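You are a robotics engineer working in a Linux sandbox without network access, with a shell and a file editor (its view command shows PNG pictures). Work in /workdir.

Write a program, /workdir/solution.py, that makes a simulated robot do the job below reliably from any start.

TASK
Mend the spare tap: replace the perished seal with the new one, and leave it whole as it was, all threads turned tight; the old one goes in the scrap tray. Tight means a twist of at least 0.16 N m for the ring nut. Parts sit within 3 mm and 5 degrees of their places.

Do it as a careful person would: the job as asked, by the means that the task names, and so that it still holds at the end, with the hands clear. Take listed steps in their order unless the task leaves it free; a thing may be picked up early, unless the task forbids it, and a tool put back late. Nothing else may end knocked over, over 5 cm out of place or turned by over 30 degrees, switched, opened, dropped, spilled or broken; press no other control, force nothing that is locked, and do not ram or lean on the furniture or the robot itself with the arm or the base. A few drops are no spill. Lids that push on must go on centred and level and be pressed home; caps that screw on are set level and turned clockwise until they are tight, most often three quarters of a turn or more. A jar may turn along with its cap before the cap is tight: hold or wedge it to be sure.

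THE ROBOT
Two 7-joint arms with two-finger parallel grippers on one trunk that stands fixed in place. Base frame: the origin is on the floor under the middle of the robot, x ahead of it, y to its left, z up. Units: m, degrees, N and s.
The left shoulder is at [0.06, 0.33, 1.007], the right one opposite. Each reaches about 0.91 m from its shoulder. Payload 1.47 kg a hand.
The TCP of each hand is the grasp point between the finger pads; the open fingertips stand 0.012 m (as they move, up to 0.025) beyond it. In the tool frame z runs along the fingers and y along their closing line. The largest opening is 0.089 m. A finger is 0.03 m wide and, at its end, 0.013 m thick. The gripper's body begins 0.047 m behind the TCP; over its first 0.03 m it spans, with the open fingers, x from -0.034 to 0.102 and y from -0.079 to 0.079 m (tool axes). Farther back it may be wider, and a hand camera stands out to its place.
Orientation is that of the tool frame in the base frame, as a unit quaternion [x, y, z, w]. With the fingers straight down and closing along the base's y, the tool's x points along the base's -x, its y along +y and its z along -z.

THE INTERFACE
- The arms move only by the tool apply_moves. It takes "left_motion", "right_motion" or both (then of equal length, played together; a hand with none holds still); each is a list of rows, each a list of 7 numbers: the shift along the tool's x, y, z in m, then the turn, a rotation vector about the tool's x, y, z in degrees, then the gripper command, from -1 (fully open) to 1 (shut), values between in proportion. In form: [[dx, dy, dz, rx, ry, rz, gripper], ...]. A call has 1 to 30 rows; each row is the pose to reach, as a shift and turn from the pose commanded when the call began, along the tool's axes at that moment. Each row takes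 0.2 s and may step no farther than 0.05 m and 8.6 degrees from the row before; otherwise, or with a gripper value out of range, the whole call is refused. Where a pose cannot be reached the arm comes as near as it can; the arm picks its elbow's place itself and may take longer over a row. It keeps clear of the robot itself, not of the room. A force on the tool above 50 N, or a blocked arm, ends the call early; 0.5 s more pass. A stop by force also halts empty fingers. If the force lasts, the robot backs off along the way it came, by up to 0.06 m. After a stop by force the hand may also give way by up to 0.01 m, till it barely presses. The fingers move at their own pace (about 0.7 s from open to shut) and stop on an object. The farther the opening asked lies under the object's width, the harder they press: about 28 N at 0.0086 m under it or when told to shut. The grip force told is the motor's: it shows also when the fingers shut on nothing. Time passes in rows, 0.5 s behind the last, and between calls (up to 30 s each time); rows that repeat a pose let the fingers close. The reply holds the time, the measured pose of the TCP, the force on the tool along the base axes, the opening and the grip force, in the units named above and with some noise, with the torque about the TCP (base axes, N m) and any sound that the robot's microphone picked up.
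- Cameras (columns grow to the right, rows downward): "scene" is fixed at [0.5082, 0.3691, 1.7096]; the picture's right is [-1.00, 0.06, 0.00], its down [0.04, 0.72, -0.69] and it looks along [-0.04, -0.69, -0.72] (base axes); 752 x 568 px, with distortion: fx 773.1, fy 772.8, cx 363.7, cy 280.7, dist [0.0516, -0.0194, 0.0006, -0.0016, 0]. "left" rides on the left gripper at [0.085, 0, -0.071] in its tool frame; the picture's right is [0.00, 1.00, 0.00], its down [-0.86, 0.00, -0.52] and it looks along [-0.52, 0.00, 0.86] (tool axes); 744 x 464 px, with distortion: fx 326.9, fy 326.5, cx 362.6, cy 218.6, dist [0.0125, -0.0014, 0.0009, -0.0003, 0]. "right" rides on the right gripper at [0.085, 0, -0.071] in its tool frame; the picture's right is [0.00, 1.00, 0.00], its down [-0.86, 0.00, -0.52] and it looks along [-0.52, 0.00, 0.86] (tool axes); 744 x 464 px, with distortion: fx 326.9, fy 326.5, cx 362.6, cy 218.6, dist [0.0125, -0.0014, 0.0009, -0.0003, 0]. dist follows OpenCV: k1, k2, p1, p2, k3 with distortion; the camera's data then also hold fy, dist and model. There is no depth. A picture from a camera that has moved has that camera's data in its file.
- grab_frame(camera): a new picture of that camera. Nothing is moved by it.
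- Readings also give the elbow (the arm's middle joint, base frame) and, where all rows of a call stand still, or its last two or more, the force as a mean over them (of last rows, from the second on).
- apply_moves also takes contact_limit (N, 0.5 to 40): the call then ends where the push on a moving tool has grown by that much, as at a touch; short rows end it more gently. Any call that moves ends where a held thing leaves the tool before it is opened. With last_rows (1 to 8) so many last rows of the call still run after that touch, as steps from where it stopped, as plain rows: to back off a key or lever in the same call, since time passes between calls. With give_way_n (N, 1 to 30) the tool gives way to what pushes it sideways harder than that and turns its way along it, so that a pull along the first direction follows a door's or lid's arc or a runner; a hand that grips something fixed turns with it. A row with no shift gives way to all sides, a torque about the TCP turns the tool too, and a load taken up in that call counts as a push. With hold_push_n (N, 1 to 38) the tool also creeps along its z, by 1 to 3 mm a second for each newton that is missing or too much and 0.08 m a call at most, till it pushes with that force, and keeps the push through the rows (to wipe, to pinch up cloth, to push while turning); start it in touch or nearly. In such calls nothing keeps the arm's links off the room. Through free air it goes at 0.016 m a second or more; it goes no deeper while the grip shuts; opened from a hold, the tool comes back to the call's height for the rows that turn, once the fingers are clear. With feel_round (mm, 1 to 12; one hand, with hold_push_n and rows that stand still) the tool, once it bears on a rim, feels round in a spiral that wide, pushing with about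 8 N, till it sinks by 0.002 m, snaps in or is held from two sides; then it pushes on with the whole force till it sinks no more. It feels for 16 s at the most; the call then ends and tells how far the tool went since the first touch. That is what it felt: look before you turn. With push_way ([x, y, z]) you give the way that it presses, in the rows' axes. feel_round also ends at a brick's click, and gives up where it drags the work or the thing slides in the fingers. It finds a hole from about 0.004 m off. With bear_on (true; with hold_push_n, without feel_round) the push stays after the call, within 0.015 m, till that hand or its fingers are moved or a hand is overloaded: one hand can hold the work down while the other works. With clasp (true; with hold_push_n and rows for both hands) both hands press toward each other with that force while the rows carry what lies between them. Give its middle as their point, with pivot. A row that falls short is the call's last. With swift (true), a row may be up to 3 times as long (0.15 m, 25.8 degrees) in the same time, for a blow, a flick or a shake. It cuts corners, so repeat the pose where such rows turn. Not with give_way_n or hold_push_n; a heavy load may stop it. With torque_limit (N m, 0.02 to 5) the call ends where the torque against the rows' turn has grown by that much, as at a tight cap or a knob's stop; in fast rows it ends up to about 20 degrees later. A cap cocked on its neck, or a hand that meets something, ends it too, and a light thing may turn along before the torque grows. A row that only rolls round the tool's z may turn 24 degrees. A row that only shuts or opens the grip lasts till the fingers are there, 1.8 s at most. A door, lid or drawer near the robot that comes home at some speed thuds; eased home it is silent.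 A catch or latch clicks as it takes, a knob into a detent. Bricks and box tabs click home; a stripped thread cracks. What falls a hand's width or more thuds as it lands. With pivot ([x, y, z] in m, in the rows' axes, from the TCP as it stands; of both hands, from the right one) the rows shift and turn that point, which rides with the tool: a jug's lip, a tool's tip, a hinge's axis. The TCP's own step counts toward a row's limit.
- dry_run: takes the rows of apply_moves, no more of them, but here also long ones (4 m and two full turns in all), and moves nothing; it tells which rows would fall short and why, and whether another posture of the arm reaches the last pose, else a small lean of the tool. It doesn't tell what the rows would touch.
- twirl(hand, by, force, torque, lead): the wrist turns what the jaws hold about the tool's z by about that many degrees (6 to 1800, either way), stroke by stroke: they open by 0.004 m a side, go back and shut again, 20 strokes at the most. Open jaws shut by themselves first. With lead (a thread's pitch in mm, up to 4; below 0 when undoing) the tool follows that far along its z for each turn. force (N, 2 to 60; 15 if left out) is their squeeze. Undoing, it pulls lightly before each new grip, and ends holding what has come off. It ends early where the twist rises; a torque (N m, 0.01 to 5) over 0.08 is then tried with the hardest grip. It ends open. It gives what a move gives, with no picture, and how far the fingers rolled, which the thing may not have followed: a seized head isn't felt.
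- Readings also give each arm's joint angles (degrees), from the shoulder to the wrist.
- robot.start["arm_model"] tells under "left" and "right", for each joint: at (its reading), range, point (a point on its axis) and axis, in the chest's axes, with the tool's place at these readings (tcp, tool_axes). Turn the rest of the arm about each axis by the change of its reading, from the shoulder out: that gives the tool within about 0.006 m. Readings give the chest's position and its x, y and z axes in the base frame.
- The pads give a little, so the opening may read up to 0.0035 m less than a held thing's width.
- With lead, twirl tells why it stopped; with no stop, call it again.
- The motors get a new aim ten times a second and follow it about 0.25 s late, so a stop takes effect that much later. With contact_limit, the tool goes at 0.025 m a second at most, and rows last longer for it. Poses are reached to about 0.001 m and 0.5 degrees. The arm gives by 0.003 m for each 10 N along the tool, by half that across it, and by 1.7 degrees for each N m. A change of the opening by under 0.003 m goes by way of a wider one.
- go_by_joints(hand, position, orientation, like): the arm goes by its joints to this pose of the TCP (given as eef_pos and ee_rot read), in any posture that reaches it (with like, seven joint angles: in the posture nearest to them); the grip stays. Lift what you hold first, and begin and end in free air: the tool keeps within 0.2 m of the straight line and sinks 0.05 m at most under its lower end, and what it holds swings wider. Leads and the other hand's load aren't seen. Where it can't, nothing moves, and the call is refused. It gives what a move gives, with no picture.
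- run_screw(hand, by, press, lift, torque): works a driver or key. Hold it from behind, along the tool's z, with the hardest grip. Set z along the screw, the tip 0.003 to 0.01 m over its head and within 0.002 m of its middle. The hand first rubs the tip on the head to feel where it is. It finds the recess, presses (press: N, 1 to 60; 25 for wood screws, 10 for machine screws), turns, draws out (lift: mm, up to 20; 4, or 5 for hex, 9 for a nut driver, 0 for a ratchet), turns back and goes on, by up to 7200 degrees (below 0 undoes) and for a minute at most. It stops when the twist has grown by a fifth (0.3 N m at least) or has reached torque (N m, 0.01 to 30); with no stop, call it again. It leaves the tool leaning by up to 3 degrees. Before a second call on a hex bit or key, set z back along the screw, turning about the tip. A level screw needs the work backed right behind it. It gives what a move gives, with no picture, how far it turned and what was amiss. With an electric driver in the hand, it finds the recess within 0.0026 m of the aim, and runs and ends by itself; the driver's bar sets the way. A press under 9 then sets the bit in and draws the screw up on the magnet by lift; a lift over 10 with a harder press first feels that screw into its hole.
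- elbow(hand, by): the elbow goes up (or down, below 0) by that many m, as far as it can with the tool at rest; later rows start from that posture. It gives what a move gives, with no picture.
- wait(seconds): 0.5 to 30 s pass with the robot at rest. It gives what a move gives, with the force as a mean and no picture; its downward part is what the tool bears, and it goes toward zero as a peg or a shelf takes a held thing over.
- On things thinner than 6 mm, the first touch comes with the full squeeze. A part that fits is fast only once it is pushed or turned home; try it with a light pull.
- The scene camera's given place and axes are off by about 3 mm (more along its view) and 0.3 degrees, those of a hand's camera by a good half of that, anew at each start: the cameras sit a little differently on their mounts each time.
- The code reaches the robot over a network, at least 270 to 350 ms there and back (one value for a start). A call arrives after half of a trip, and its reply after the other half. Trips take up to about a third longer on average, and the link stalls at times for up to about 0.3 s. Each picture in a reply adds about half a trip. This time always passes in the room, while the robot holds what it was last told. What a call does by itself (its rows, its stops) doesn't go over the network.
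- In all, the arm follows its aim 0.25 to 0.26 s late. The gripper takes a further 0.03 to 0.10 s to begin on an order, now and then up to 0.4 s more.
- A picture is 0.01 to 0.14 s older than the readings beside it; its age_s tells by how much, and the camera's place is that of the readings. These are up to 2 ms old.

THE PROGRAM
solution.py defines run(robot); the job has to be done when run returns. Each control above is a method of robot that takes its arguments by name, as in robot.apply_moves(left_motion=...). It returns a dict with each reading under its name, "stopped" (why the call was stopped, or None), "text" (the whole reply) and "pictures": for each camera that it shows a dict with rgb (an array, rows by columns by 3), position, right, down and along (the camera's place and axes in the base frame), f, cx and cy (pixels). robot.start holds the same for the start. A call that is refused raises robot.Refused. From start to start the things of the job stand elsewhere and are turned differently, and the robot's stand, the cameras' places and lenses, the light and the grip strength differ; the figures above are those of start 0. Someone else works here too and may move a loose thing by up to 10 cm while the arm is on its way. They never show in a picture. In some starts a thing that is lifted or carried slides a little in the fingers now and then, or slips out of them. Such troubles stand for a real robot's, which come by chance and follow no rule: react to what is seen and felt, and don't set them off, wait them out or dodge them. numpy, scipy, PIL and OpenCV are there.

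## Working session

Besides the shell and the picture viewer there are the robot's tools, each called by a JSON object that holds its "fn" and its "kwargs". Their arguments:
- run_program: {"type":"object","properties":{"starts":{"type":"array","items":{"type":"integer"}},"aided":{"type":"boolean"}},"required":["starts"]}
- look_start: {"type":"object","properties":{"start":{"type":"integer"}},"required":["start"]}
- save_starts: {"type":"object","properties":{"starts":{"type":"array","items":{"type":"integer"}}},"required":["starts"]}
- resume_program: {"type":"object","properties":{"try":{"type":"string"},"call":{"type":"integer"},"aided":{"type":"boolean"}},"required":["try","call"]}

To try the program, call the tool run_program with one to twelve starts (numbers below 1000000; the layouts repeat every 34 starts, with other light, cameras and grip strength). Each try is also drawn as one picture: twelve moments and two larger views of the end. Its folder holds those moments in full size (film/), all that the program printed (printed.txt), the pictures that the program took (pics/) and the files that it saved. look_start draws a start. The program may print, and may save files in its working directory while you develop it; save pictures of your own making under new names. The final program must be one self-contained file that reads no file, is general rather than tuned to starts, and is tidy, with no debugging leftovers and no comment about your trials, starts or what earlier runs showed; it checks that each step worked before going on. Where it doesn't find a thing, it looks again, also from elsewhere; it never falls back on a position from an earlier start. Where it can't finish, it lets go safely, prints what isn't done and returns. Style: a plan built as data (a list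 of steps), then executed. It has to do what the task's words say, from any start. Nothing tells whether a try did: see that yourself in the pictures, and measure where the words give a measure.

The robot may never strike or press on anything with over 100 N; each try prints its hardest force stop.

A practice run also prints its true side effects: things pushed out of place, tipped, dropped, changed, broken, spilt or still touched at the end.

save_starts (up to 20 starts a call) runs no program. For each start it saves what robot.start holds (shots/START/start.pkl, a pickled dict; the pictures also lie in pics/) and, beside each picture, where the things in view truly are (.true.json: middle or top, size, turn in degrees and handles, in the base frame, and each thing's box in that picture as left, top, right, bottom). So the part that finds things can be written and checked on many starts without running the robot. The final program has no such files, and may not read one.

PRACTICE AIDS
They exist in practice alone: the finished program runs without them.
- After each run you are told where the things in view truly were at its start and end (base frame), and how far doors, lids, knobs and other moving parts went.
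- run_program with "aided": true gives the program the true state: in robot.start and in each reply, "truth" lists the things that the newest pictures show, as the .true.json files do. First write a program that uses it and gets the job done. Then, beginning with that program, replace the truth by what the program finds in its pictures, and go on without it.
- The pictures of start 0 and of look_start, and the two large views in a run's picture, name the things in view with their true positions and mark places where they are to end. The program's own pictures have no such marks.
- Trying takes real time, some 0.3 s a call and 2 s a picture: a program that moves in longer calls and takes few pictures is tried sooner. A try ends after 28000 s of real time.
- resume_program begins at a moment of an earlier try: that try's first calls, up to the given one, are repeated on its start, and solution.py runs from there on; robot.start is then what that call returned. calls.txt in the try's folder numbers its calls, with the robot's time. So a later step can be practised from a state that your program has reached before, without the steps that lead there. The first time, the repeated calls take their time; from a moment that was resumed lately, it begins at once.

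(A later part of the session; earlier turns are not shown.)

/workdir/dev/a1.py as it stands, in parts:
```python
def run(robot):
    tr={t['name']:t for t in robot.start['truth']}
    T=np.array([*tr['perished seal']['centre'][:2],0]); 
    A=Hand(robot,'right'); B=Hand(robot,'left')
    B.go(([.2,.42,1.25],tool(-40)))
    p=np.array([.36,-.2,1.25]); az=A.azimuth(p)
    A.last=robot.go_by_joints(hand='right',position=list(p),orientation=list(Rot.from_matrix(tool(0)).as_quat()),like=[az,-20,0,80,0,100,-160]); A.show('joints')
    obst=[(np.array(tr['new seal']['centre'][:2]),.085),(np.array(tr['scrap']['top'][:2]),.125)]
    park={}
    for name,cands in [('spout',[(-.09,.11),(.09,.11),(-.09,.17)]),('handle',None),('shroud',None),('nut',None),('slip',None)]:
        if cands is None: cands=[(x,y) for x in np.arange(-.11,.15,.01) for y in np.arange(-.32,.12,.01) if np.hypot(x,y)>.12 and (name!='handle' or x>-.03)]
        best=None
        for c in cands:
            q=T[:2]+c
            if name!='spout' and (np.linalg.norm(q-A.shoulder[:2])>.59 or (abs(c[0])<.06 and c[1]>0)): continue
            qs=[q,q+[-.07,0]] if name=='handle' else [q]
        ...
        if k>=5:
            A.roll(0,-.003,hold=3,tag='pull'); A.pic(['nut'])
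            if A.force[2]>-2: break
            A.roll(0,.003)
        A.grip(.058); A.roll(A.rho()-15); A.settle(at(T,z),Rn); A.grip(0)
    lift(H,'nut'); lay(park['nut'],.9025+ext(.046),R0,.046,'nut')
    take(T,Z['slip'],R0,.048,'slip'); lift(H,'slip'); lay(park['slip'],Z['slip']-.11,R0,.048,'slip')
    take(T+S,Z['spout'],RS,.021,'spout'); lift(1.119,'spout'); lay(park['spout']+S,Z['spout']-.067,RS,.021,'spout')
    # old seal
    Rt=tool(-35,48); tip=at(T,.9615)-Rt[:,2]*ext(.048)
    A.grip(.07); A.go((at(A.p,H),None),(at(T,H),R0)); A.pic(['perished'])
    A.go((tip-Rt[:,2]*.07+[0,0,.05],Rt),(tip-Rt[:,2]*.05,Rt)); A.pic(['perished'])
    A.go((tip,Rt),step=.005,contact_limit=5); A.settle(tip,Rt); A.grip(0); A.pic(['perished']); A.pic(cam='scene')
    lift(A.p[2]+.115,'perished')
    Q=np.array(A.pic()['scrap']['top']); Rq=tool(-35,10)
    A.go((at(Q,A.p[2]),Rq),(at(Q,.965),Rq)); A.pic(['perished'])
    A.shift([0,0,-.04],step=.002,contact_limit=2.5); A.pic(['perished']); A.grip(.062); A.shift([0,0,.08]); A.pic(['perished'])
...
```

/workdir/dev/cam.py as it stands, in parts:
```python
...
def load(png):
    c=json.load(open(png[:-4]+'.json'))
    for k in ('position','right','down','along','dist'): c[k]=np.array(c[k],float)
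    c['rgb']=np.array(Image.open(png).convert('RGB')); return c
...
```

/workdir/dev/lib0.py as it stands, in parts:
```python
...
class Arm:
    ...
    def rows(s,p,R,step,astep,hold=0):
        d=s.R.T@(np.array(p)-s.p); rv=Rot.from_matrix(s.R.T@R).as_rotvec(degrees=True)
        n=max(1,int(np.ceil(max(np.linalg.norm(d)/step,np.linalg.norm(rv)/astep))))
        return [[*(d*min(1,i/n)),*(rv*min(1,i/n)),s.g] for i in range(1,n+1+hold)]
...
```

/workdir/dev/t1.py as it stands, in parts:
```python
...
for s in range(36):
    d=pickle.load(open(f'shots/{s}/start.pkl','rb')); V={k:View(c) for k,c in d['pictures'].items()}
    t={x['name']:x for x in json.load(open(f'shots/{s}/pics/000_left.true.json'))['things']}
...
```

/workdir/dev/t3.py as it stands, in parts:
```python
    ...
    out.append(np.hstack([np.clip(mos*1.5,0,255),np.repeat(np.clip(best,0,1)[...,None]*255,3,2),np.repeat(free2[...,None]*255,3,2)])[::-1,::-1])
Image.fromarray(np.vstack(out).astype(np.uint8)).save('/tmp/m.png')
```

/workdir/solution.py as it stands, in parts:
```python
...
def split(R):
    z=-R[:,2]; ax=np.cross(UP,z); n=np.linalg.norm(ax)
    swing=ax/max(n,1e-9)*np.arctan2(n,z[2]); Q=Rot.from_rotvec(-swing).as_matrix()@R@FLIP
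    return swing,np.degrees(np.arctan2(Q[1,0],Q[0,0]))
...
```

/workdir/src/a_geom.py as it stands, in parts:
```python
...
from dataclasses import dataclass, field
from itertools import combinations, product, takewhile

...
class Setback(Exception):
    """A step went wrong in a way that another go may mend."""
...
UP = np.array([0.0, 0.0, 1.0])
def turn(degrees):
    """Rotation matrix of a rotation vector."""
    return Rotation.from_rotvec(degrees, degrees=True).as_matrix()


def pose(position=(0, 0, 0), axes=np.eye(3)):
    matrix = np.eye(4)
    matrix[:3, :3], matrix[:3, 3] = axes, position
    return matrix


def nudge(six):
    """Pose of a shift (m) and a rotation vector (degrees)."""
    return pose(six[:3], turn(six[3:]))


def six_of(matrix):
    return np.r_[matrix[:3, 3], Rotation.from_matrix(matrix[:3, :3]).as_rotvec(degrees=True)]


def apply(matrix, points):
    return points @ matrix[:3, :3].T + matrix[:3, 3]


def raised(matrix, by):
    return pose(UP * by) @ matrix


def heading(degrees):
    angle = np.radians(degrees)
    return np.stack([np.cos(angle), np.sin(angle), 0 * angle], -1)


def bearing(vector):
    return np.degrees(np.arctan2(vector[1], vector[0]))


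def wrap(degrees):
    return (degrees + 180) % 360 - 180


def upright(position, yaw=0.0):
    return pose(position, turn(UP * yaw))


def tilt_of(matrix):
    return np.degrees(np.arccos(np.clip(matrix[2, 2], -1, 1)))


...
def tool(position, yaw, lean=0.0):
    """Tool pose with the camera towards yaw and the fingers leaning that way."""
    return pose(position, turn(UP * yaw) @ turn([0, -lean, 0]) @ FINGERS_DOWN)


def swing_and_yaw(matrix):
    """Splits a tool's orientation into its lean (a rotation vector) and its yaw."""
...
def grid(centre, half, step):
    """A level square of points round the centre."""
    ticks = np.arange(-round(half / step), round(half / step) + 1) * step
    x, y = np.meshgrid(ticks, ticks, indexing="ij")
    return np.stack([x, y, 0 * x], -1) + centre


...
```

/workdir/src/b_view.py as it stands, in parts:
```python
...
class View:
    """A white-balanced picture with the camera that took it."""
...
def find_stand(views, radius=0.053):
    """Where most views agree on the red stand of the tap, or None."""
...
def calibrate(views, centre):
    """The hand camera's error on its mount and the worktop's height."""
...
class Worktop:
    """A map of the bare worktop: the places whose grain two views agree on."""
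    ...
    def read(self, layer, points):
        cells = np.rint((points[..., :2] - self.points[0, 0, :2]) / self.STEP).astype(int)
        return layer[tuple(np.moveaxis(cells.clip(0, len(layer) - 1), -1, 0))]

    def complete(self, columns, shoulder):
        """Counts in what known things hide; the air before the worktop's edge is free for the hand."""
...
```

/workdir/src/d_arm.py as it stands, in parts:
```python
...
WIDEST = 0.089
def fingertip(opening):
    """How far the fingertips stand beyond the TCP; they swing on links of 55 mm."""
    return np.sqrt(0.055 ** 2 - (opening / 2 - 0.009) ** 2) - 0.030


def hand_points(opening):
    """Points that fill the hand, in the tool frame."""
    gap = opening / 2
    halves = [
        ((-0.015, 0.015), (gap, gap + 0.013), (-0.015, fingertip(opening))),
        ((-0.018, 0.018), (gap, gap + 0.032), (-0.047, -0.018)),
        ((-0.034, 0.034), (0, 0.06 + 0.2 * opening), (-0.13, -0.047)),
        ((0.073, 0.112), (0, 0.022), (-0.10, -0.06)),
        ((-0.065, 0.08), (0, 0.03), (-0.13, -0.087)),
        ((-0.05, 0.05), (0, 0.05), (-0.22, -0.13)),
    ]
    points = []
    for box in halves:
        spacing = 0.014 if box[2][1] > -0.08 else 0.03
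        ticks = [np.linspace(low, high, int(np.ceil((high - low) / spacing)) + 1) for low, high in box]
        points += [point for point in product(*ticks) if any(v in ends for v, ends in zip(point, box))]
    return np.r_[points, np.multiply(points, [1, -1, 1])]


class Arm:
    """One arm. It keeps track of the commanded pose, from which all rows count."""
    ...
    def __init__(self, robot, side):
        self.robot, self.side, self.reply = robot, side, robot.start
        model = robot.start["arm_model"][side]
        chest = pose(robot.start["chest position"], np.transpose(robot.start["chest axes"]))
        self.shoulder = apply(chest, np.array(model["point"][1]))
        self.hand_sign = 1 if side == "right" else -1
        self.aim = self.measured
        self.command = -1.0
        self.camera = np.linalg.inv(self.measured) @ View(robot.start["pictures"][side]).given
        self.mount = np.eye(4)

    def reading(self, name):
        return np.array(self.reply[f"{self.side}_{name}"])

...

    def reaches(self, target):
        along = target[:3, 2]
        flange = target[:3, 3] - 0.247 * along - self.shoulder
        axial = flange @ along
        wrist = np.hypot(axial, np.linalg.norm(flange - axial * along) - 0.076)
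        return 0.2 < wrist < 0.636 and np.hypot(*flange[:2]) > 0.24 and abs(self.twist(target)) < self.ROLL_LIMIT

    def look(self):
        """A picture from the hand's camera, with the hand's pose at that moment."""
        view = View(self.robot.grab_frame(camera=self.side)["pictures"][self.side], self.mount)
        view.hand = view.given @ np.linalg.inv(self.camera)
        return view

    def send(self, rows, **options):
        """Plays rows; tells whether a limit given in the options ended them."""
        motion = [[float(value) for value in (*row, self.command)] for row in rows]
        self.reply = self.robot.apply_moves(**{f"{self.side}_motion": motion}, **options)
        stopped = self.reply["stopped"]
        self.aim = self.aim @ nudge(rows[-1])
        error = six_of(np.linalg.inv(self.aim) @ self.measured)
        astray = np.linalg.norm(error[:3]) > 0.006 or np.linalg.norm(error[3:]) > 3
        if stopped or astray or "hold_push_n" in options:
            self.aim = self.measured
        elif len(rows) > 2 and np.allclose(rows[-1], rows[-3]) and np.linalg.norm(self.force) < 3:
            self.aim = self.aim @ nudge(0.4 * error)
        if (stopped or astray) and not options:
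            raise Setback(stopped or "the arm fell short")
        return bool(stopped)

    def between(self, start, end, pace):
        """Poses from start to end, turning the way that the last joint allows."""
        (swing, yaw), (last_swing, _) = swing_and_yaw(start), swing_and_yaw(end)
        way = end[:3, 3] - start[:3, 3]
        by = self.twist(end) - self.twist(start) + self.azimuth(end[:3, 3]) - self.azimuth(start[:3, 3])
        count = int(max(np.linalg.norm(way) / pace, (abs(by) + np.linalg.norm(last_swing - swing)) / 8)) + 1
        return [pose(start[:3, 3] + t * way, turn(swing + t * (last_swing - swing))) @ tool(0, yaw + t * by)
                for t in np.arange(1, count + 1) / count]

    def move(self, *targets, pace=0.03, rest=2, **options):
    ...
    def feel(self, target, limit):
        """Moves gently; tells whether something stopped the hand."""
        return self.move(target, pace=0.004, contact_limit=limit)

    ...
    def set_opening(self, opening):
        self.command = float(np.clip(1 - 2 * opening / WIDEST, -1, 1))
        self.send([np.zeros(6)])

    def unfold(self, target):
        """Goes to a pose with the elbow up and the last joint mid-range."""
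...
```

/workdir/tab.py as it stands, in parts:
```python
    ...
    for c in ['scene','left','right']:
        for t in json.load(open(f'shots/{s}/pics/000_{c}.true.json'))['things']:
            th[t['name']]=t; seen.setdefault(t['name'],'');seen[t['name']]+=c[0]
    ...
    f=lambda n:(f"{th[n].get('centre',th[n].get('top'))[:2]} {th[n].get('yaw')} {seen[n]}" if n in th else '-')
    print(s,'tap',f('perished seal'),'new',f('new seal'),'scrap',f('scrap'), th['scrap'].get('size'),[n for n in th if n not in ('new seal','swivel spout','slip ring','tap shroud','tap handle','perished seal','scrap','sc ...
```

```bash
cd /workdir && python3 - <<'E'
s=open('src/d_arm.py').read()
old=s[s.index('        stopped = self.reply["stopped"]\n'):s.index('    def between')]
new='''        stopped, last = self.reply["stopped"], np.array(rows[-1])
        if stopped and "contact_limit" in options and "row's line" in stopped:
            reached = six_of(np.linalg.inv(self.aim) @ self.measured)
            last *= reached[:3] @ last[:3] / (last[:3] @ last[:3])
            self.aim = self.aim @ nudge(last)
            return True
        self.aim = self.aim @ nudge(last)
        error = six_of(np.linalg.inv(self.aim) @ self.measured)
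        astray = np.linalg.norm(error[:3]) > 0.012 or np.linalg.norm(error[3:]) > 5
        if stopped or astray or "hold_push_n" in options:
            self.aim = self.measured
        elif len(rows) > 2 and np.allclose(rows[-1], rows[-3]) and np.linalg.norm(self.force) < 3:
            self.aim = self.aim @ nudge(0.4 * error)
        if stopped and "torque_limit" in options and "torque grew" in stopped:
            return True
        if stopped or (astray and not options):
            raise Setback(stopped or "the arm fell short")
        return False

'''
s=s.replace(old,new)
open('src/d_arm.py','w').write(s)
E
cat > src/c_parts.py <<'E'
# ---------------------------------------------------------------- the tap and its parts

@dataclass(eq=False)
class Part:
    """A part's frame lies at the bottom of its bore, with x along its lever or tube."""

    name: str
    width: float            # where the fingers hold it
    seat: float             # height of its place on the tap over the worktop
    bite: float             # height of the fingertips over its underside
    bulk: list              # upright columns (x, y, radius, top) that enclose it
    round: bool = True
    rest: np.ndarray = field(default_factory=lambda: np.eye(4))     # how it stands on the worktop
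    pose: np.ndarray = None
    yaw: float = 0.0        # its heading on the tap


POST_TOP, SPINDLE_TOP = 0.133, 0.167
THREAD_PITCH, THREAD_LENGTH = 0.0015, 0.0092
TUBE_RISE, TUBE_GRIP = 17, np.array([0.055, 0, 0.030])
TAP_BULK = [(0, 0, 0.056, 0.03), (0, 0, 0.033, 0.04), (0, 0, 0.024, 0.06), (0, 0, 0.017, 0.143),
            (0, 0, 0.007, SPINDLE_TOP), (-0.06, 0, 0.007, 0.025),
            *((-0.074, y, 0.007, 0.025) for y in (0, -0.014, -0.028, -0.042))]
TRAY_HALF, TRAY_FLOOR, TRAY_RIM = (0.06, 0.045), 0.004, 0.022
TRAY_BULK = [(x, y, 0.003, TRAY_RIM) for x in np.linspace(-0.057, 0.057, 11) for y in np.linspace(-0.042, 0.042, 8)
             if abs(x) > 0.056 or abs(y) > 0.041]


def make_parts():
    ring = [(0, 0, 0.024, 0.008)]
    lever = [(x, 0, 0.012, 0.033) for x in (0.025, 0.042, 0.059, 0.076)]
    tube = [(x, 0, 0.012, 0.026 + 0.3 * x) for x in np.arange(0.035, 0.145, 0.015)]
    nose_down = pose([0.0245, 0, 0], turn([0, 7, 0])) @ pose([-0.0245, 0, 0])
    parts = [
        Part("handle", 0.038, 0.153, 0.003, [(0, 0, 0.019, 0.03), *lever], round=False),
        Part("shroud", 0.056, 0.120, 0.005, [(0, 0, 0.028, 0.031)]),
        Part("ring nut", 0.046, 0.1185, 0.003, [(0, 0, 0.023, 0.014)]),
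        Part("slip ring", 0.048, 0.110, 0.0015, ring),
        Part("spout", 0.021, 0.068, 0.0, [(0, 0, 0.0245, 0.042), *tube], round=False, rest=nose_down),
        Part("old seal", 0.048, 0.060, 0.0012, ring),
        Part("new seal", 0.048, 0.060, 0.0015, ring),
    ]
    return {part.name: part for part in parts}


def placed(bulk, where):
    """Columns (x, y, radius, top) in the base frame."""
    bulk = np.array(bulk)
    tops = apply(where, bulk[:, [0, 1, 3]])
    return np.c_[tops[:, :2], bulk[:, 2], tops[:, 2] + bulk[:, 2] * np.sin(np.radians(tilt_of(where)))]


def underside(part):
    """Points round the foot of each of the part's columns."""
    return np.concatenate([[x, y, 0] + radius * heading(np.arange(0, 360, 45)) for x, y, radius, _ in part.bulk])


def grips(part):
    """Ways to hold a part: (cost, tool pose in the part's frame)."""
    if part.name == "spout":
        tube = turn([0, -TUBE_RISE, 0])[:, 0]
        for roll in 0, -12, 12, -24, 24:
            yield abs(roll) * 2e-4, pose(TUBE_GRIP, turn(tube * roll)) @ tool(UP * 0.014, 180)
        return
    yaws = range(0, 360, 15) if part.round else (0, -20, 20, 180, 160, 200)
    for yaw, lean in product(yaws, (0, 15, 30, 55) if part.round else (0,)):
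        # The fingers' lowest corner goes where the pads cover most of the part's flank.
        corner = -0.004 / np.tan(np.radians(2 * lean)) if lean else -0.015
        at_corner = tool(heading(yaw) * corner + UP * part.bite, yaw, lean)
        cost = lean * 2e-4 + (0 if part.round else abs(wrap(yaw)) * 3e-5)
        yield cost, at_corner @ pose([0.015, 0, -fingertip(part.width)])


E
cat > src/f_job.py <<'E'
# ---------------------------------------------------------------- the job

class Job:
    """What is known of the bench, and the steps of the repair."""

    def __init__(self, robot):
        self.robot = robot
        self.parts = make_parts()
        self.arm = self.worktop = self.tap = self.tray = None
        self.held = self.hold = None        # the part in the fingers and its pose in the tool frame

    # ------------------------------------------------------------ room to move

    def seat(self, part):
        return upright(self.tap[:3, 3] + UP * part.seat, part.yaw)

    def on_post(self, part):
        offset = part.pose[:3, 3] - self.tap[:3, 3]
        return np.hypot(*offset[:2]) < 0.02 and offset[2] > 0.05

    def columns(self, but=None):
        parts = [part for part in self.parts.values() if part not in (but, self.held) and part.pose is not None]
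        return np.concatenate([placed(TAP_BULK, self.tap), placed(TRAY_BULK, self.tray),
                               *(placed(part.bulk, part.pose) for part in parts)])

    def gaps(self, points, but=None):
        """How far each point is beside and above each column."""
        columns = self.columns(but)
        beside = np.linalg.norm(points[:, None, :2] - columns[:, :2], axis=-1) - columns[:, 2]
        return beside, points[:, None, 2] - columns[:, 3]

    def clearance(self, hand, opening, but):
        points = apply(hand, hand_points(opening))
        return min(np.maximum(*self.gaps(points, but)).min(), self.worktop.read(self.worktop.headroom, points).min())

    def over(self, hand):
        """The pose straight over this one from which the hand and its load can travel."""
        points = hand_points(self.held.width if self.held else 0.07)
        if self.held:
            points = np.r_[points, apply(self.hold, underside(self.held))]
        points = apply(hand, points)
        beside, above = self.gaps(points)
        floor = self.tap[2, 3] + 0.078 - points[:, 2].min()
        return raised(hand, max(floor, (0.009 - above[beside < 0.05]).max(initial=0)))

    def usable(self, hand):
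        return self.arm.reaches(hand) and self.arm.reaches(self.over(hand))

    def travel(self, target):
        """Goes to a pose no higher than the things on the way make it necessary."""
        path = [self.arm.aim, *self.arm.between(self.arm.aim, target, 0.03)]
        level = np.array([each[2, 3] for each in path])
        needed = np.array([self.over(raised(each, self.tap[2, 3] - each[2, 3]))[2, 3] for each in path])
        needed[[0, -1]] = np.maximum(needed, level)[[0, -1]]
        heights = np.minimum(np.maximum.accumulate(needed), np.maximum.accumulate(needed[::-1])[::-1])
        heights = np.maximum(heights, level - 0.1 * (level < heights + 0.02))
        way = [raised(each, by) for each, by in zip(path, heights - level)]
        if heights[0] > level[0] + 0.002:
            self.arm.move(way[0])
        self.arm.move(*way[1:], target, pace=0.04)

    def best(self, options, opening, but):
        """Of (cost, hand poses, value), the value whose poses leave the most room for the least cost."""
        best, value = -np.inf, None
        for cost, hands, each in sorted(options, key=lambda option: option[0]):
            if 0.015 - cost <= best:
                break
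            if all(map(self.usable, hands)):
                score = min(0.015, *(self.clearance(hand, opening, but) for hand in hands)) - cost
                if score > best:
                    best, value = score, each
        return value, best

    def strain(self, hand):
        """A small cost that keeps the last joint near the middle of its range."""
        return 0.002 * (self.arm.twist(hand) / 180) ** 2

    def choose_grip(self, part):
        options = []
        for cost, grip in grips(part):
            hands = [part.pose @ grip] + ([] if part.round else [self.seat(part) @ grip])
            options.append((cost + self.strain(hands[0]), hands, hands[0]))
        hand, _ = self.best(options, part.width + 0.018, part)
        if hand is None:
            raise Setback(f"the {part.name} is out of reach")
        return hand

    def choose_spot(self, part):
        """A tool pose that stands the held part on bare worktop, well apart from everything else."""
        spots = grid(self.tap[:3, 3], 0.36, 0.015).reshape(-1, 3)
        columns = np.r_[self.columns(), placed(self.parts["spout"].bulk, self.seat(self.parts["spout"]))]

        def space(points):
            beside = np.linalg.norm(points[:, None, :2] - columns[:, :2], axis=-1) - columns[:, 2]
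            return np.minimum(beside.min(1), self.worktop.read(self.worktop.footing, points))

        spots = spots[space(spots) > 0.05]
        remote = np.linalg.norm(spots - self.tap[:3, 3], axis=1)
        costs = 0.03 * remote + 0.2 * np.maximum(0.10 - space(spots), 0)
        options = []
        for index in np.argsort(costs)[:400]:
            for yaw in range(0, 360, 30):
                stand = upright(spots[index], yaw) @ part.rest
                hand = stand @ np.linalg.inv(self.hold)
                if self.arm.reaches(hand):
                    room = space(apply(stand, np.array(part.bulk)[:, [0, 1, 3]])).min()
                    cost = 0.03 * remote[index] + 0.2 * max(0.10 - room, 0) + self.strain(hand)
                    options += [(cost, [hand], hand)] * (room > 0.045)
        hand, _ = self.best(options, part.width + 0.018, part)
        if hand is None:
            raise Setback(f"there is no room for the {part.name}")
        return hand

    # ------------------------------------------------------------ handling

    def close_on(self, part):
        self.arm.set_opening(0)
        if not -0.005 < self.arm.opening - part.width < 0.003:
            raise Setback(f"the fingers missed the {part.name}")

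    def grip(self, part):
        hand = self.approach(part)
        self.arm.move(raised(hand, min(0.045, self.arm.aim[2, 3] - hand[2, 3])), rest=0)
        if self.arm.feel(hand, 4) and self.arm.aim[2, 3] > hand[2, 3] + 0.003:
            raise Setback(f"something is in the way of the {part.name}")
        self.close_on(part)
        self.held, self.hold = part, np.linalg.inv(self.arm.aim) @ part.pose

    def check_hold(self):
        part = self.held
        part.pose = self.arm.aim @ self.hold
        if self.arm.opening < part.width - 0.008:
            raise Setback(f"the {part.name} slipped out of the fingers")

    def lift(self):
        if self.on_post(self.held):
            if self.arm.feel(self.over(self.arm.aim), 30):
                raise Setback(f"the {self.held.name} does not come off")
        else:
            self.arm.move(self.over(self.arm.aim), pace=0.015)
        self.check_hold()

    def release(self):
        part, self.held = self.held, None
        part.pose = self.arm.aim @ self.hold
        self.arm.set_opening(part.width + 0.014)
        self.arm.move(self.over(self.arm.aim), pace=0.02)

    def set_down(self, hand):
        stand = hand @ self.hold
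        self.travel(self.over(hand))
        self.measure_hold()
        hand = stand @ np.linalg.inv(self.hold)
        self.arm.move(raised(hand, 0.012), pace=0.02, rest=0)
        self.arm.feel(raised(hand, -0.008), 2.5)
        self.check_hold()
        self.release()

    def rewind(self, nut, end):
        """Lets go of the nut, rolls the wrist to one end of its range and grips again."""
        self.arm.set_opening(nut.width + 0.012)
        self.arm.roll(end * self.arm.ROLL_LIMIT - self.arm.wrist_roll)
        yaw = swing_and_yaw(self.arm.aim)[1]
        self.arm.move(tool(np.r_[self.tap[:2, 3], self.arm.aim[2, 3]], yaw), rest=0)
        self.close_on(nut)

    def held_fast(self, pull):
        """Whether the gripped part resists a light pull; if it does, the hand goes back."""
        start = self.arm.aim
        fast = self.arm.feel(raised(start, 0.008), pull)
        if fast:
            self.arm.move(start, rest=0)
        return fast

    def unscrew(self, nut):
        for stroke in range(12):
            if not self.held_fast(6):
                return
            if stroke or self.arm.wrist_roll < -120:
                self.rewind(nut, 1)
            if stroke == 0:
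                self.arm.roll(-20, pace=2)
            degrees = -self.arm.ROLL_LIMIT - self.arm.wrist_roll
            self.arm.roll(degrees, degrees / 360 * THREAD_PITCH)
        raise Setback("the ring nut does not come free")

    # ------------------------------------------------------------ steps

    def take_off(self, part):
        self.grip(part)
        if part.name == "ring nut":
            self.unscrew(part)
        self.lift()
        self.measure_hold()
        self.set_down(self.choose_spot(part))
        self.locate(part)

    def scrap(self, part):
        self.grip(part)
        self.lift()
        self.measure_hold()
        options = []
        for yaw, dip in product(range(0, 360, 15), (0, 10, 20)):
            hand = upright(self.tray[:3, 3] + UP * TRAY_FLOOR, yaw) @ np.linalg.inv(self.hold)
            hand = pose(self.tray[:3, 3] + UP * 0.024 * np.sin(np.radians(dip)), turn(-hand[:3, 1] * dip)) \
                @ pose(-self.tray[:3, 3]) @ hand
            options.append((dip * 1e-4 + self.strain(hand), [hand], hand))
        self.set_down(self.best(options, part.width + 0.014, part)[0])
        self.locate(part)

    def put_on(self, part):
        self.grip(part)
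        self.lift()
        self.measure_hold()
        depth = max(part.seat, POST_TOP - 0.03) if part.round else part.seat
        options = []
        for yaw in range(0, 360, 15) if part.round else [0]:
            place = raised(self.seat(part), depth - part.seat) @ upright(0, yaw)
            hand = place @ np.linalg.inv(self.hold)
            options.append((self.strain(hand), [hand], place))
        place, _ = self.best(options, part.width + 0.014, part)
        self.travel(self.over(place @ np.linalg.inv(self.hold)))
        self.measure_hold()
        hand = place @ np.linalg.inv(self.hold)
        self.arm.move(raised(hand, self.arm.aim[2, 3] - hand[2, 3]))
        self.arm.feel(raised(hand, -0.004 * (depth == part.seat)), 4)
        note("short by", self.arm.aim[2, 3] - hand[2, 3])
        if part.name in ("shroud", "handle"):
            self.arm.feel(raised(hand, -0.006), 12)
            note("short by", self.arm.aim[2, 3] - hand[2, 3])
            self.arm.move(raised(self.arm.aim, 0.0005))
            note("fast", self.held_fast(1.5))
        self.release()
        if part.name == "new seal":
            part.pose = self.seat(part)
        self.locate(part)

    def tighten(self, nut):
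        self.grip(nut)
        turned = 0
        for stroke in range(14):
            self.rewind(nut, -1)
            degrees = self.arm.ROLL_LIMIT - self.arm.wrist_roll
            pace = 23 if turned < 1500 else 6
            stopped = False
            for piece in range(1 if pace > 20 else 2):
                stopped = stopped or self.arm.roll(degrees / (1 if pace > 20 else 2), pace=pace, hold_push_n=3, torque_limit=0.1)
            turned += degrees
            if stopped:
                break
        for _ in range(30):
            self.arm.roll(1)
            if abs(self.arm.reading("torque")[2]) > 0.3:
                break
        self.release()
        self.locate(nut)

    def survey(self):
        start = self.robot.start
        stand = find_stand([View(picture) for picture in start["pictures"].values()])
        arms = sorted((Arm(self.robot, side) for side in ("left", "right")),
                      key=lambda arm: np.linalg.norm(arm.shoulder - stand))
        self.arm, idle = arms
        rests = [idle.shoulder + heading(idle.azimuth(idle.aim[:3, 3]) - idle.hand_sign * by) * 0.28
                 for by in range(0, 120, 5)]
        rest = next(each for each in rests if np.linalg.norm((each - stand)[:2]) > 0.47)
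        rest[2] = idle.aim[2, 3]
        idle.move(tool(rest, idle.azimuth(rest) + idle.twist(idle.aim)), pace=0.04, rest=0)
        arm, views = self.arm, []
        azimuth = arm.azimuth(stand)
        arm.unfold(tool(arm.shoulder * [1, 1, 0] + heading(azimuth) * 0.36 + UP * (stand[2] + 0.34), azimuth, 25))
        for ahead, left, height, twist, lean in [(-0.05, -0.19, 0.28, 0, 28), (-0.05, 0, 0.28, 0, 28), (-0.03, 0.14, 0.28, 0, 28),
                                                 (-0.03, 0, 0.24, -90, 0), (-0.03, 0, 0.24, 90, 0), (-0.03, 0, 0.24, 160, 0)]:
            position = stand + heading(azimuth) * ahead + heading(azimuth + 90) * left + UP * height
            while not arm.reaches(target := tool(position, arm.azimuth(position) + twist, lean)):
                position -= heading(arm.azimuth(position)) * 0.01
            arm.move(target, pace=0.04, rest=3)
            views.append(arm.look())
        arm.mount, level = calibrate(views, stand)
        self.take_stock(views, np.r_[stand[:2], level])
        self.worktop = Worktop(views, self.tap[:3, 3])
        self.worktop.complete(self.columns(), arm.shoulder)

    def stand_back(self):
        azimuth = self.arm.azimuth(self.tap[:3, 3])
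        self.travel(tool(self.arm.shoulder * [1, 1, 0] + heading(azimuth) * 0.33 + UP * (self.tap[2, 3] + 0.32), azimuth))

    def recover(self):
        if self.held:
            self.release()
        else:
            self.arm.set_opening(min(self.arm.opening + 0.02, WIDEST))
            self.arm.move(self.over(self.arm.aim))


PLAN = [
    (Job.survey,),
    (Job.take_off, "handle"),
    (Job.take_off, "shroud"),
    (Job.take_off, "ring nut"),
    (Job.take_off, "slip ring"),
    (Job.take_off, "spout"),
    (Job.scrap, "old seal"),
    (Job.put_on, "new seal"),
    (Job.put_on, "spout"),
    (Job.put_on, "slip ring"),
    (Job.put_on, "ring nut"),
    (Job.tighten, "ring nut"),
    (Job.put_on, "shroud"),
    (Job.put_on, "handle"),
    (Job.stand_back,),
]


def run(robot):
    job = Job(robot)
    for step, *names in PLAN:
        for _ in range(3):
            try:
                note("STEP", step.__name__, names)
                step(job, *(job.parts[name] for name in names))
                break
            except Setback as setback:
                print(step.__name__, names, setback)
                job.recover()
        else:
            return
E
cat > dev/stubs.py <<'E'

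# ---- truth stand-ins
def truth_pose(job, part, things):
    t = things.get(TRUE[part.name])
    if t is None: return None
    c = np.array(t['centre']); off = {'handle': [.034,0,.017], 'spout': [.0635,0,.032]}.get(part.name, [0,0,part.bulk[0][3]/2])
    if part.pose is not None and np.linalg.norm(apply(part.pose, np.array(off)) - c) < (.0025 if part.round else .006): return part.pose
    yaw = 0 if part.round else t['yaw'] + YAW0.get(part.name, 0)
    P = upright(0, yaw) @ (part.rest if c[2] < .95 else np.eye(4))
    P[:3, 3] = c - P[:3, :3] @ off
    note('  RELOCATED', part.name, P[:3, 3], 'from', None if part.pose is None else part.pose[:3, 3], t['tilt'])
    return P
YAW0 = {}
def take_stock(self, views, centre):
    t = {x['name']: x for x in self.robot.start['truth']}; t.update(THINGS)
    T = np.r_[t['perished seal']['centre'][:2], .9]; note('level', centre, 'mount', six_of(self.arm.mount))
    for n in 'spout', 'handle':
        self.parts[n].yaw = round(bearing(np.array(t[TRUE[n]]['centre']) - T) / 45) * 45; YAW0[n] = self.parts[n].yaw - t[TRUE[n]]['yaw']
    self.tap = upright(T, self.parts['spout'].yaw)
    self.tray = upright(np.r_[t['scrap']['top'][:2], .9], t['scrap'].get('yaw', 0)); note(t['scrap'], t['scrap tray'])
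    for p in self.parts.values():
        p.pose = self.seat(p) if p.name != 'new seal' else upright(np.r_[t['new seal']['centre'][:2], .9])
def locate(self, part):
    LABEL[:] = ['locate', part.name, part.pose]
    self.arm.look(); P = truth_pose(self, part, THINGS)
    if P is None and part.name != 'old seal':
        self.robot.grab_frame(camera='scene'); P = truth_pose(self, part, THINGS)
    if P is not None: part.pose = P
def approach(self, part):
    for _ in range(3):
        hand = self.choose_grip(part); was = part.pose
        self.arm.command = 1 - 2 * (part.width + .018) / WIDEST
        self.travel(self.over(hand)); self.locate(part)
        if part.pose is was: return hand
    return hand
def measure_hold(self):
    self.check_hold(); LABEL[:] = ['held', self.held.name, self.held.pose]
    v = self.arm.look(); t = THINGS.get(TRUE[self.held.name])
    if t:
        off = {'handle': [.034,0,.017], 'spout': [.0635,0,.032]}.get(self.held.name, [0,0,self.held.bulk[0][3]/2])
        d = apply(np.linalg.inv(v.hand), np.array(t['centre'])) - apply(self.hold, np.array(off))
        note('  in hand off', d * 1000, 'tilt', t['tilt'], round(tilt_of(v.hand @ self.hold)))
        if self.held.round and np.linalg.norm(d) > .0016: self.hold = pose(d) @ self.hold
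Job.take_stock, Job.locate, Job.approach, Job.measure_hold = take_stock, locate, approach, measure_hold
E
cat > dev/hooks.py <<'E'

# ---- dev hooks
import pickle, time
np.set_printoptions(precision=4, suppress=True, linewidth=220)
TRUE = {'handle': 'tap handle', 'shroud': 'tap shroud', 'ring nut': 'ring nut', 'slip ring': 'slip ring', 'spout': 'swivel spout', 'old seal': 'perished seal', 'new seal': 'new seal'}
THINGS, LABEL, SHOTS, CALLS = {}, ['survey', None, None], [], [0]
def note(*a):
    with open('log.txt', 'a') as f: print(*a, file=f)
class Proxy:
    def __init__(s, robot): s._r = robot; s.start = robot.start; s.Refused = robot.Refused
    def __getattr__(s, name):
        def call(**kw):
            r = getattr(s._r, name)(**kw); CALLS[0] += 1
            if name == 'grab_frame':
                THINGS.clear(); THINGS.update({t['name']: t for t in r.get('truth', [])})
                SHOTS.append(dict(call=CALLS[0], camera=kw['camera'], label=list(LABEL), truth=dict(THINGS), mount=JOB[0].arm.mount if JOB[0].arm else None, nominal=JOB[0].arm.camera if JOB[0].arm else None, tap=JOB[0].tap))
                pickle.dump(SHOTS, open('shots.pkl', 'wb')); note(CALLS[0], 'pic', kw['camera'], LABEL[:2])
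            elif name != 'dry_run':
                h = kw.get('hand') or ('left' if 'left_motion' in kw else 'right'); rows = kw.get(h + '_motion', [])
                M = pose(r[h + '_eef_pos'], Rotation.from_quat(r[h + '_ee_rot']).as_matrix()); sw, yaw = swing_and_yaw(M)
                extra = [l[:150] for l in r['text'].split('\n') if not l.startswith(('left_', 'right_', 'chest', 'clock', 'left joints', 'right joints', 'stops so far'))]
                note(CALLS[0], f"[{r['clock']:.0f}]", len(rows), ''.join(k[0] for k in kw if not k.endswith('motion')), M[:3, 3], f'y{yaw:.0f} l{np.linalg.norm(sw):.0f}', 'F', r.get(h + '_mean force', r[h + '_force']), 'T', r[h + '_torque'][2], 'op', r[h + '_opening'], 'q', np.round(r[h + '_joint angles']).astype(int)[[2, 3, 6]], *extra)
            return r
        return call
JOB = [None]
_init = Job.__init__
def _dev_init(self, robot): _init(self, robot); JOB[0] = self
Job.__init__ = _dev_init
_run = run
def run(robot): _run(Proxy(robot))
E
cat > build.sh <<'E'
#!/bin/bash
# usage: build.sh [extra files...]
cd /workdir && cat src/*.py "$@" > solution.py && python3 -c "import ast;ast.parse(open('solution.py').read())" && wc -l solution.py
E
chmod +x build.sh; sed -i 's/^def hand_points/@lru_cache\ndef hand_points/' src/d_arm.py; sed -i 's/^from itertools/from functools import lru_cache\nfrom itertools/' src/a_geom.py; ./build.sh dev/hooks.py dev/stubs.py
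python3 - <<'E'
import json
for t in json.load(open('/workdir/shots/1/pics/000_scene.true.json'))['things']: print(t)
E
```

```text
876 solution.py
{'name': 'new seal', 'centre': [0.368, -0.105, 0.904], 'size': [0.048, 0.048, 0.008], 'yaw': -77.0, 'tilt': 0, 'foot_top_z': [0.9, 0.908], 'box': [318, 404, 357, 436]}
{'name': 'swivel spout', 'centre': [0.49, 0.004, 1.0], 'size': [0.176, 0.049, 0.066], 'yaw': -90.0, 'tilt': 1, 'foot_top_z': [0.966, 1.034], 'box': [214, 401, 268, 532]}
{'name': 'slip ring', 'centre': [0.49, -0.059, 1.014], 'size': [0.048, 0.048, 0.008], 'yaw': -90.0, 'tilt': 1, 'foot_top_z': [1.01, 1.019], 'box': [216, 402, 258, 418]}
{'name': 'tap shroud', 'centre': [0.49, -0.06, 1.036], 'size': [0.056, 0.056, 0.031], 'yaw': -90.0, 'tilt': 0, 'foot_top_z': [1.02, 1.051], 'box': [207, 363, 262, 414]}
{'name': 'tap handle', 'centre': [0.456, -0.06, 1.07], 'size': [0.038, 0.106, 0.033], 'yaw': -90.0, 'tilt': 0, 'foot_top_z': [1.053, 1.086], 'box': [213, 333, 313, 384]}
{'name': 'perished seal', 'centre': [0.49, -0.06, 0.964], 'size': [0.048, 0.048, 0.008], 'yaw': -90.0, 'tilt': 1, 'foot_top_z': [0.96, 0.968], 'box': [219, 430, 261, 448]}
{'name': 'scrap', 'top': [0.509, -0.217, 0.904], 'size': [0.114, 0.084], 'yaw': 146.0}
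```

{"fn": "run_program", "kwargs": {"starts": [35], "aided": true}}

```text
start 35: the program crashed; ended at 52 s after 22 calls; force stops 0; side effects: mx lever is still touched; picture: runs/013_start35/film.png
truly, at the start (base frame, m): new seal middle [0.368, -0.105, 0.904], turned -77.0 degrees; swivel spout middle [0.49, 0.004, 1.0], turned -90.0 degrees; slip ring middle [0.49, -0.059, 1.014], turned -90.0 degrees; tap shroud middle [0.49, -0.06, 1.036], turned -90.0 degrees; tap handle middle [0.456, -0.06, 1.07], turned -90.0 degrees; perished seal middle [0.49, -0.06, 0.964], turned -90.0 degrees; scrap top [0.509, -0.217, 0.904], turned 146.0 degrees
truly, at the end (base frame, m): new seal middle [0.368, -0.105, 0.904], turned -77.0 degrees; swivel spout middle [0.49, 0.004, 1.0], turned -90.0 degrees; slip ring middle [0.49, -0.059, 1.014], turned -90.0 degrees; tap shroud middle [0.49, -0.06, 1.036], turned -90.0 degrees; tap handle middle [0.455, -0.06, 1.093], turned -90.0 degrees; perished seal middle [0.49, -0.06, 0.964], turned -90.0 degrees; scrap top [0.509, -0.217, 0.904], turned 146.0 degrees; scrap tray middle [0.509, -0.217, 0.911], turned 146.0 degrees; kettle switch middle [0.743, -0.137, 0.938], turned to 0.0 degrees (shut 0.0, open 14.0); kitchen scale tare button middle [0.744, 0.135, 0.919], slid to -0.0 (shut 0.0, open 0.002); kettle middle [0.84, -0.113, 1.014], turned -90.0 degrees; kettle base middle [0.84, -0.082, 0.911], turned -90.0 degrees; teapot lid middle [0.802, -0.353, 1.029], turned -60.0 degrees; teapot middle [0.8, -0.35, 0.959], turned -60.0 degrees
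truly, parts that move: kettle switch turns from 0 (shut) to 14 (open) degrees: 0 at the start, 0 to 0 on the way, 0 at the end; kitchen scale tare button slides from 0 (shut) to 2 (open) mm: -0 at the start, -0 to -0 on the way, -0 at the end
Traceback (most recent call last):
  File "solution.py", line 832, in run
    def run(robot): _run(Proxy(robot))
                    ~~~~^^^^^^^^^^^^^^
  File "solution.py", line 796, in run
    step(job, *(job.parts[name] for name in names))
    ~~~~^^^^^^^^^^^^^^^^^^^^^^^^^^^^^^^^^^^^^^^^^^^
  File "solution.py", line 670, in take_off
    self.set_down(self.choose_spot(part))
                  ~~~~~~~~~~~~~~~~^^^^^^
  File "solution.py", line 583, in choose_spot
    options += [(cost, [hand], hand)] * (room > 0.045)
               ~~~~~~~~~~~~~~~~~~~~~~~^~~~~~~~~~~~~~~~
TypeError: can't multiply sequence by non-int of type 'numpy.bool'
```

```bash
cd /workdir && python3 - <<'E'
s=open('src/f_job.py').read()
s=s.replace('''                    options += [(cost, [hand], hand)] * (room > 0.045)
''','''                    if room > 0.045:
                        options.append((cost, [hand], hand))
''')
open('src/f_job.py','w').write(s)
E
cat runs/013_start35/log.txt | cut -c1-200
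cat > dev/mock.py <<'E'
import sys,json,pickle,time,glob
exec(''.join(open(f).read() for f in sorted(glob.glob('src/*.py'))))
np.set_printoptions(precision=3,suppress=True,linewidth=200)
def note(*a): pass
class R:
    def __init__(s,st): s.start=st
def layout(s):
    th={}
    for c in ['scene','left','right']:
        for t in json.load(open(f'shots/{s}/pics/000_{c}.true.json'))['things']: th[t['name']]=t
    return th
class Fake(Arm):
    def send(s,rows,**o):
        j=s.job; a=s.aim
        for r in rows:
            h=a@nudge(np.array(r))
            if 'contact_limit' in o and j.held and h[2,3]<a[2,3]:
                P=h@j.hold; near=np.hypot(*(P[:2,3]-j.tap[:2,3]))<.02
                if P[2,3]<(.9+j.held.seat if near else .9+j.held.rest[2,3])-.0005: return True
            s.aim=h; s.rows+=1
            if not s.reaches(h): s.far+=1
            c=np.maximum(*j.gaps(apply(h,hand_points(j.held.width if j.held else .06)),j.held or s.target)).min()
            if c<s.worst[0]: s.worst=(c,s.step)
        return False
    def set_opening(s,o): s.op=o
    opening=property(lambda s:s.target.width if s.op==0 else s.op)
def mock(s,draw=None):
    st=pickle.load(open(f'shots/{s}/start.pkl','rb')); th=layout(s); j=Job(R(st))
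    T=np.r_[th['perished seal']['centre'][:2],.9]; rot=45 if T[1]>0 else 0
    j.arm=a=Fake(j.robot,'left' if rot else 'right'); a.job=j; a.rows=a.far=0; a.worst=(1,''); a.op=.089
    a.aim=tool(T+[-.08,0,.26],a.azimuth(T)); j.tap=upright(T,90+rot); j.tray=upright(np.r_[th['scrap']['top'][:2],.9],th['scrap']['yaw'])
    j.parts['spout'].yaw=90+rot; j.parts['handle'].yaw=180+rot
    for p in j.parts.values(): p.pose=j.seat(p)
    j.parts['new seal'].pose=upright(np.r_[th['new seal']['centre'][:2],.9])
    w=j.worktop=Worktop.__new__(Worktop); w.points=grid(T,.5,.002); L=apply(np.linalg.inv(upright(T,rot)),w.points)
    w.bare=(L[...,0]>-.165)&(L[...,0]<.22)&(L[...,1]>-.43)&(L[...,1]<.35); w.complete(j.columns(),a.shoulder)
    log=[]
    def approach(p):
        h=j.choose_grip(p); j.travel(j.over(h)); log.append((p.name[:3],'g',round(np.linalg.norm(swing_and_yaw(h)[0])),round(j.clearance(h,p.width+.018,p)*1000))); return h
    j.approach=approach; j.measure_hold=j.check_hold; j.unscrew=lambda p:None; j.locate=lambda p:None; j.held_fast=lambda x:True
    t0=time.time(); snap=None
    for step,*n in PLAN[1:]:
        if step is Job.tighten: continue
        a.step=(step.__name__,n); a.target=j.parts[n[0]] if n else None
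        try: step(j,*(j.parts[x] for x in n))
        except Exception as e: print('  FAIL',a.step,repr(e)); break
        if step is Job.scrap: snap=j.columns()
    print(s,'rows',a.rows,'far',a.far,'worst',round(a.worst[0]*1000),a.worst[1],'t %.1f'%(time.time()-t0),[l for l in log if (l[2] and l[0]!='old') or l[3]<6])
    im=np.repeat((w.bare*60+(w.headroom>0)*40).astype(np.uint8)[...,None],3,2).copy()
    for x,y,r,t in (snap if snap is not None else j.columns()): cv2.circle(im,(int((y-T[1]+.5)/.002),int((x-T[0]+.5)/.002)),int(r/.002),(255,255,0),1)
    n=th['new seal']['centre']; cv2.circle(im,(int((n[1]-T[1]+.5)/.002),int((n[0]-T[0]+.5)/.002)),12,(255,100,0),2)
    return im[::-1,::-1][100:380,100:480]
ss=[int(x) for x in sys.argv[1:]] or range(34)
ims=[mock(s) for s in ss]; ims+=[ims[0]*0]*(-len(ims)%5)
cv2.imwrite('/tmp/m.png',np.vstack([np.hstack(ims[i:i+5]) for i in range(0,len(ims),5)]))
E
python3 dev/mock.py 1 10 24 30 20
```

```text
STEP survey []
1 [6] 9  [0.3332 0.3956 1.2421] y-120 l0 F [0.6, -0.6, 0.6] T -0.02 op 0.0887 q [ -18   95 -121]
2 [10] 0 hpol [ 0.3633 -0.1366  1.2403] y33 l25 F [0.2, 0.2, 0.8] T -0.01 op 0.0887 q [ 14 112 -12]
3 [13] 9  [ 0.5452 -0.2493  1.1815] y10 l28 F [0.44, -0.2, 0.1] T 0.01 op 0.0887 q [ 12 110  -4]
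4 pic right ['survey', None]
5 [16] 8  [ 0.4435 -0.0884  1.1787] y32 l28 F [-0.21, 0.59, 0.14] T -0.01 op 0.0887 q [ 19 117 -10]
6 pic right ['survey', None]
7 [19] 7  [0.3831 0.0441 1.1805] y49 l28 F [-0.3, 0.63, -0.01] T -0.02 op 0.0887 q [ 28 109  -9]
8 pic right ['survey', None]
9 [25] 20  [ 0.4605 -0.0759  1.1396] y-58 l0 F [0.09, -0.01, 0.04] T 0.04 op 0.0887 q [33 87 91]
10 pic right ['survey', None]
11 [30] 21  [ 0.4596 -0.0758  1.1396] y107 l0 F [-0.5, -0.1, -0.2] T 0.0 op 0.0887 q [ 33  87 -74]
12 [32] 5  [ 0.46   -0.0758  1.1386] y123 l0 F [-0.46, 0.19, -0.11] T 0.0 op 0.0887 q [ 33  88 -90]
13 pic right ['survey', None]
14 [36] 12  [ 0.46   -0.076   1.1401] y-168 l0 F [0.09, -0.07, 0.14] T -0.02 op 0.0887 q [  33   88 -160]
15 pic right ['survey', None]
level [ 0.485  -0.06    0.9008] mount [ 0.002   0.0009 -0.0023 -0.1576  0.0799  0.0866]
{'name': 'scrap', 'top': [0.509, -0.217, 0.904], 'size': [0.114, 0.084], 'yaw': 146.0} {'name': 'scrap tray', 'centre': [0.509, -0.217, 0.911], 'size': [0.12, 0.09, 0.022], 'yaw': 146.0, 'tilt': 0, 'f
STEP take_off ['handle']
16 [43] 5  [ 0.4904 -0.0594  1.1143] y180 l0 F [0.34, 0.2, 0.1] T 0.0 op 0.056 q [  33   84 -144]
17 pic right ['locate', 'handle']
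18 [44] 1  [ 0.4904 -0.0605  1.1143] y180 l0 F [0.7, -0.3, 0.4] T -0.02 op 0.056 q [  33   84 -145]
19 [48] 11 c [ 0.4909 -0.06    1.0786] y180 l0 F [0.15, -0.27, -0.3] T 0.03 op 0.056 q [  33   91 -145]
20 [49] 1  [ 0.491  -0.0601  1.079 ] y180 l0 F [0.43, -0.46, 0.66] T -0.02 op 0.0382 q [  33   91 -145]
21 [52] 8 c [ 0.4899 -0.0596  1.1021] y-180 l0 F [0.08, -0.05, -0.42] T 0.03 op 0.0382 q [  33   87 -145] heard: pop
22 pic right ['held', 'handle']
  in hand off [ 0.8539 -0.4236 -0.3762] tilt 0 0
  FAIL ('put_on', ['handle']) Setback('the handle is out of reach')
1 rows 879 far 3 worst 2 ('put_on', ['slip ring']) t 22.3 [('spo', 'g', 7, 30)]
10 rows 1009 far 22 worst 1 ('put_on', ['slip ring']) t 20.7 [('spo', 'g', 11, 12), ('spo', 'g', 14, 68)]
24 rows 1021 far 0 worst 1 ('put_on', ['slip ring']) t 21.0 [('spo', 'g', 7, 16)]
  FAIL ('put_on', ['handle']) Setback('the handle is out of reach')
30 rows 877 far 4 worst 1 ('put_on', ['slip ring']) t 13.1 [('new', 'g', 55, 6), ('spo', 'g', 7, 32)]
20 rows 1001 far 0 worst 1 ('put_on', ['slip ring']) t 12.7 [('new', 'g', 0, 5), ('spo', 'g', 7, 20)]
```

View /tmp/m.png

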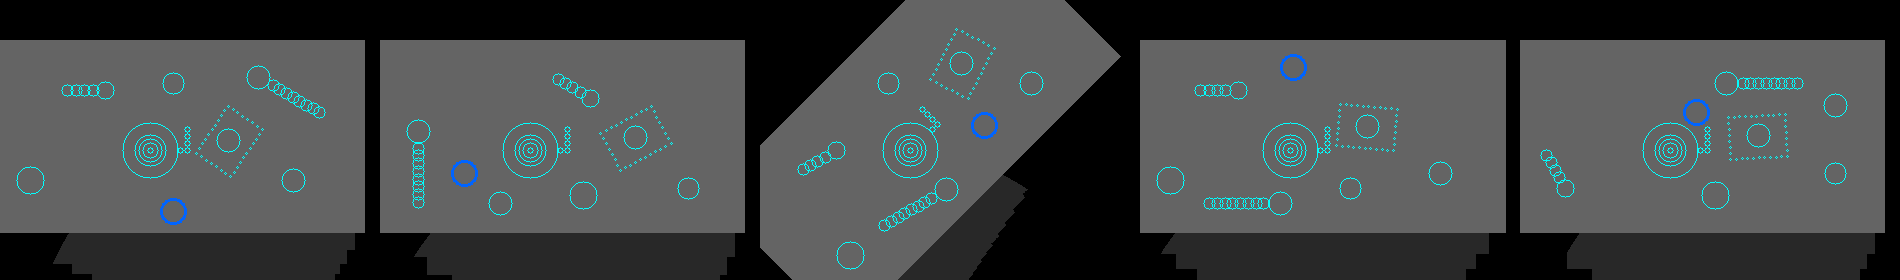

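```bash
cd /workdir && python3 - <<'E'
s=open('src/d_arm.py').read()
old=s[s.index('    def reaches'):s.index('    def look')]
new='''    def stretch(self, target):
        """How far the wrist has to be from the shoulder; at 0.649 the arm is straight."""
        along = target[:3, 2]
        flange = target[:3, 3] - 0.247 * along - self.shoulder
        axial = flange @ along
        return np.hypot(axial, np.linalg.norm(flange - axial * along) - 0.076)

    def reaches(self, target):
        wrist = target[:3, 3] - 0.247 * target[:3, 2] - self.shoulder
        return (self.stretch(target) < 0.636 and np.hypot(*wrist[:2]) > 0.24
                and abs(self.twist(target)) < self.ROLL_LIMIT)

    def drawn_in(self, target):
        """The pose moved towards the shoulder until the arm is long enough for it."""
        for _ in range(40):
            if self.stretch(target) > 0.638:
                target = pose(heading(self.azimuth(target[:3, 3])) * -0.005) @ target
        return target

'''
s=s.replace(old,new); open('src/d_arm.py','w').write(s)
s=open('src/f_job.py').read()
s=s.replace('way = [raised(each, by) for each, by in zip(path, heights - level)]','way = [self.arm.drawn_in(raised(each, by)) for each, by in zip(path, heights - level)]')
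s=s.replace('''        heights = np.maximum(heights, level - 0.1 * (level < heights + 0.02))
''','')
s=s.replace('''        """A small cost that keeps the last joint near the middle of its range."""
        return 0.002 * (self.arm.twist(hand) / 180) ** 2''','''        """A small cost that keeps the arm away from its limits."""
        return 0.002 * (self.arm.twist(hand) / 180) ** 2 + 0.1 * max(self.arm.stretch(hand) - 0.53, 0)''')
s=s.replace('''            while not arm.reaches(target := tool(position, arm.azimuth(position) + twist, lean)):
                position -= heading(arm.azimuth(position)) * 0.01
            arm.move(target, pace=0.04, rest=3)''','''            arm.move(arm.drawn_in(tool(position, arm.azimuth(position) + twist, lean)), pace=0.04, rest=3)''')
s=s.replace("options.append((cost + self.strain(hands[0]), hands, hands[0]))","options.append((cost + 0.2 * self.strain(hands[0]), hands, hands[0]))")
s=s.replace("costs = 0.03 * remote + 0.2 * np.maximum(0.10 - space(spots), 0)","""far = np.linalg.norm((spots - self.arm.shoulder)[:, :2], axis=1) - 0.58
        costs = 0.03 * remote + 0.2 * np.maximum(0.10 - space(spots), 0) + 0.1 * np.maximum(far, 0)""")
open('src/f_job.py','w').write(s)
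s=open('src/c_parts.py').read()
old=s[s.index('    yaws = range(0, 360, 15) if part.round'):]
new='''    ways = product(range(0, 360, 15), (0, 15, 30, 55)) if part.round else product((0, -20, 20), (0, -20, 20))
    for yaw, lean in ways:
        # The fingers' lowest corner goes where the pads cover most of the part's flank.
        side = np.copysign(0.015, lean)
        corner = -0.004 / np.tan(np.radians(2 * lean)) if lean else -side
        at_corner = tool(heading(yaw) * corner + UP * part.bite, yaw, lean)
        cost = abs(lean) * 2e-4 + (0 if part.round else abs(yaw) * 3e-5)
        yield cost, at_corner @ pose([side, 0, -fingertip(part.width)])


'''
s=s.replace(old,new); open('src/c_parts.py','w').write(s)
E
time python3 dev/mock.py | cut -c1-200
```

```text
Still running in the background as job /tmp/bash_jobs.1000/08f76d3daec7 (pid 2404).
```

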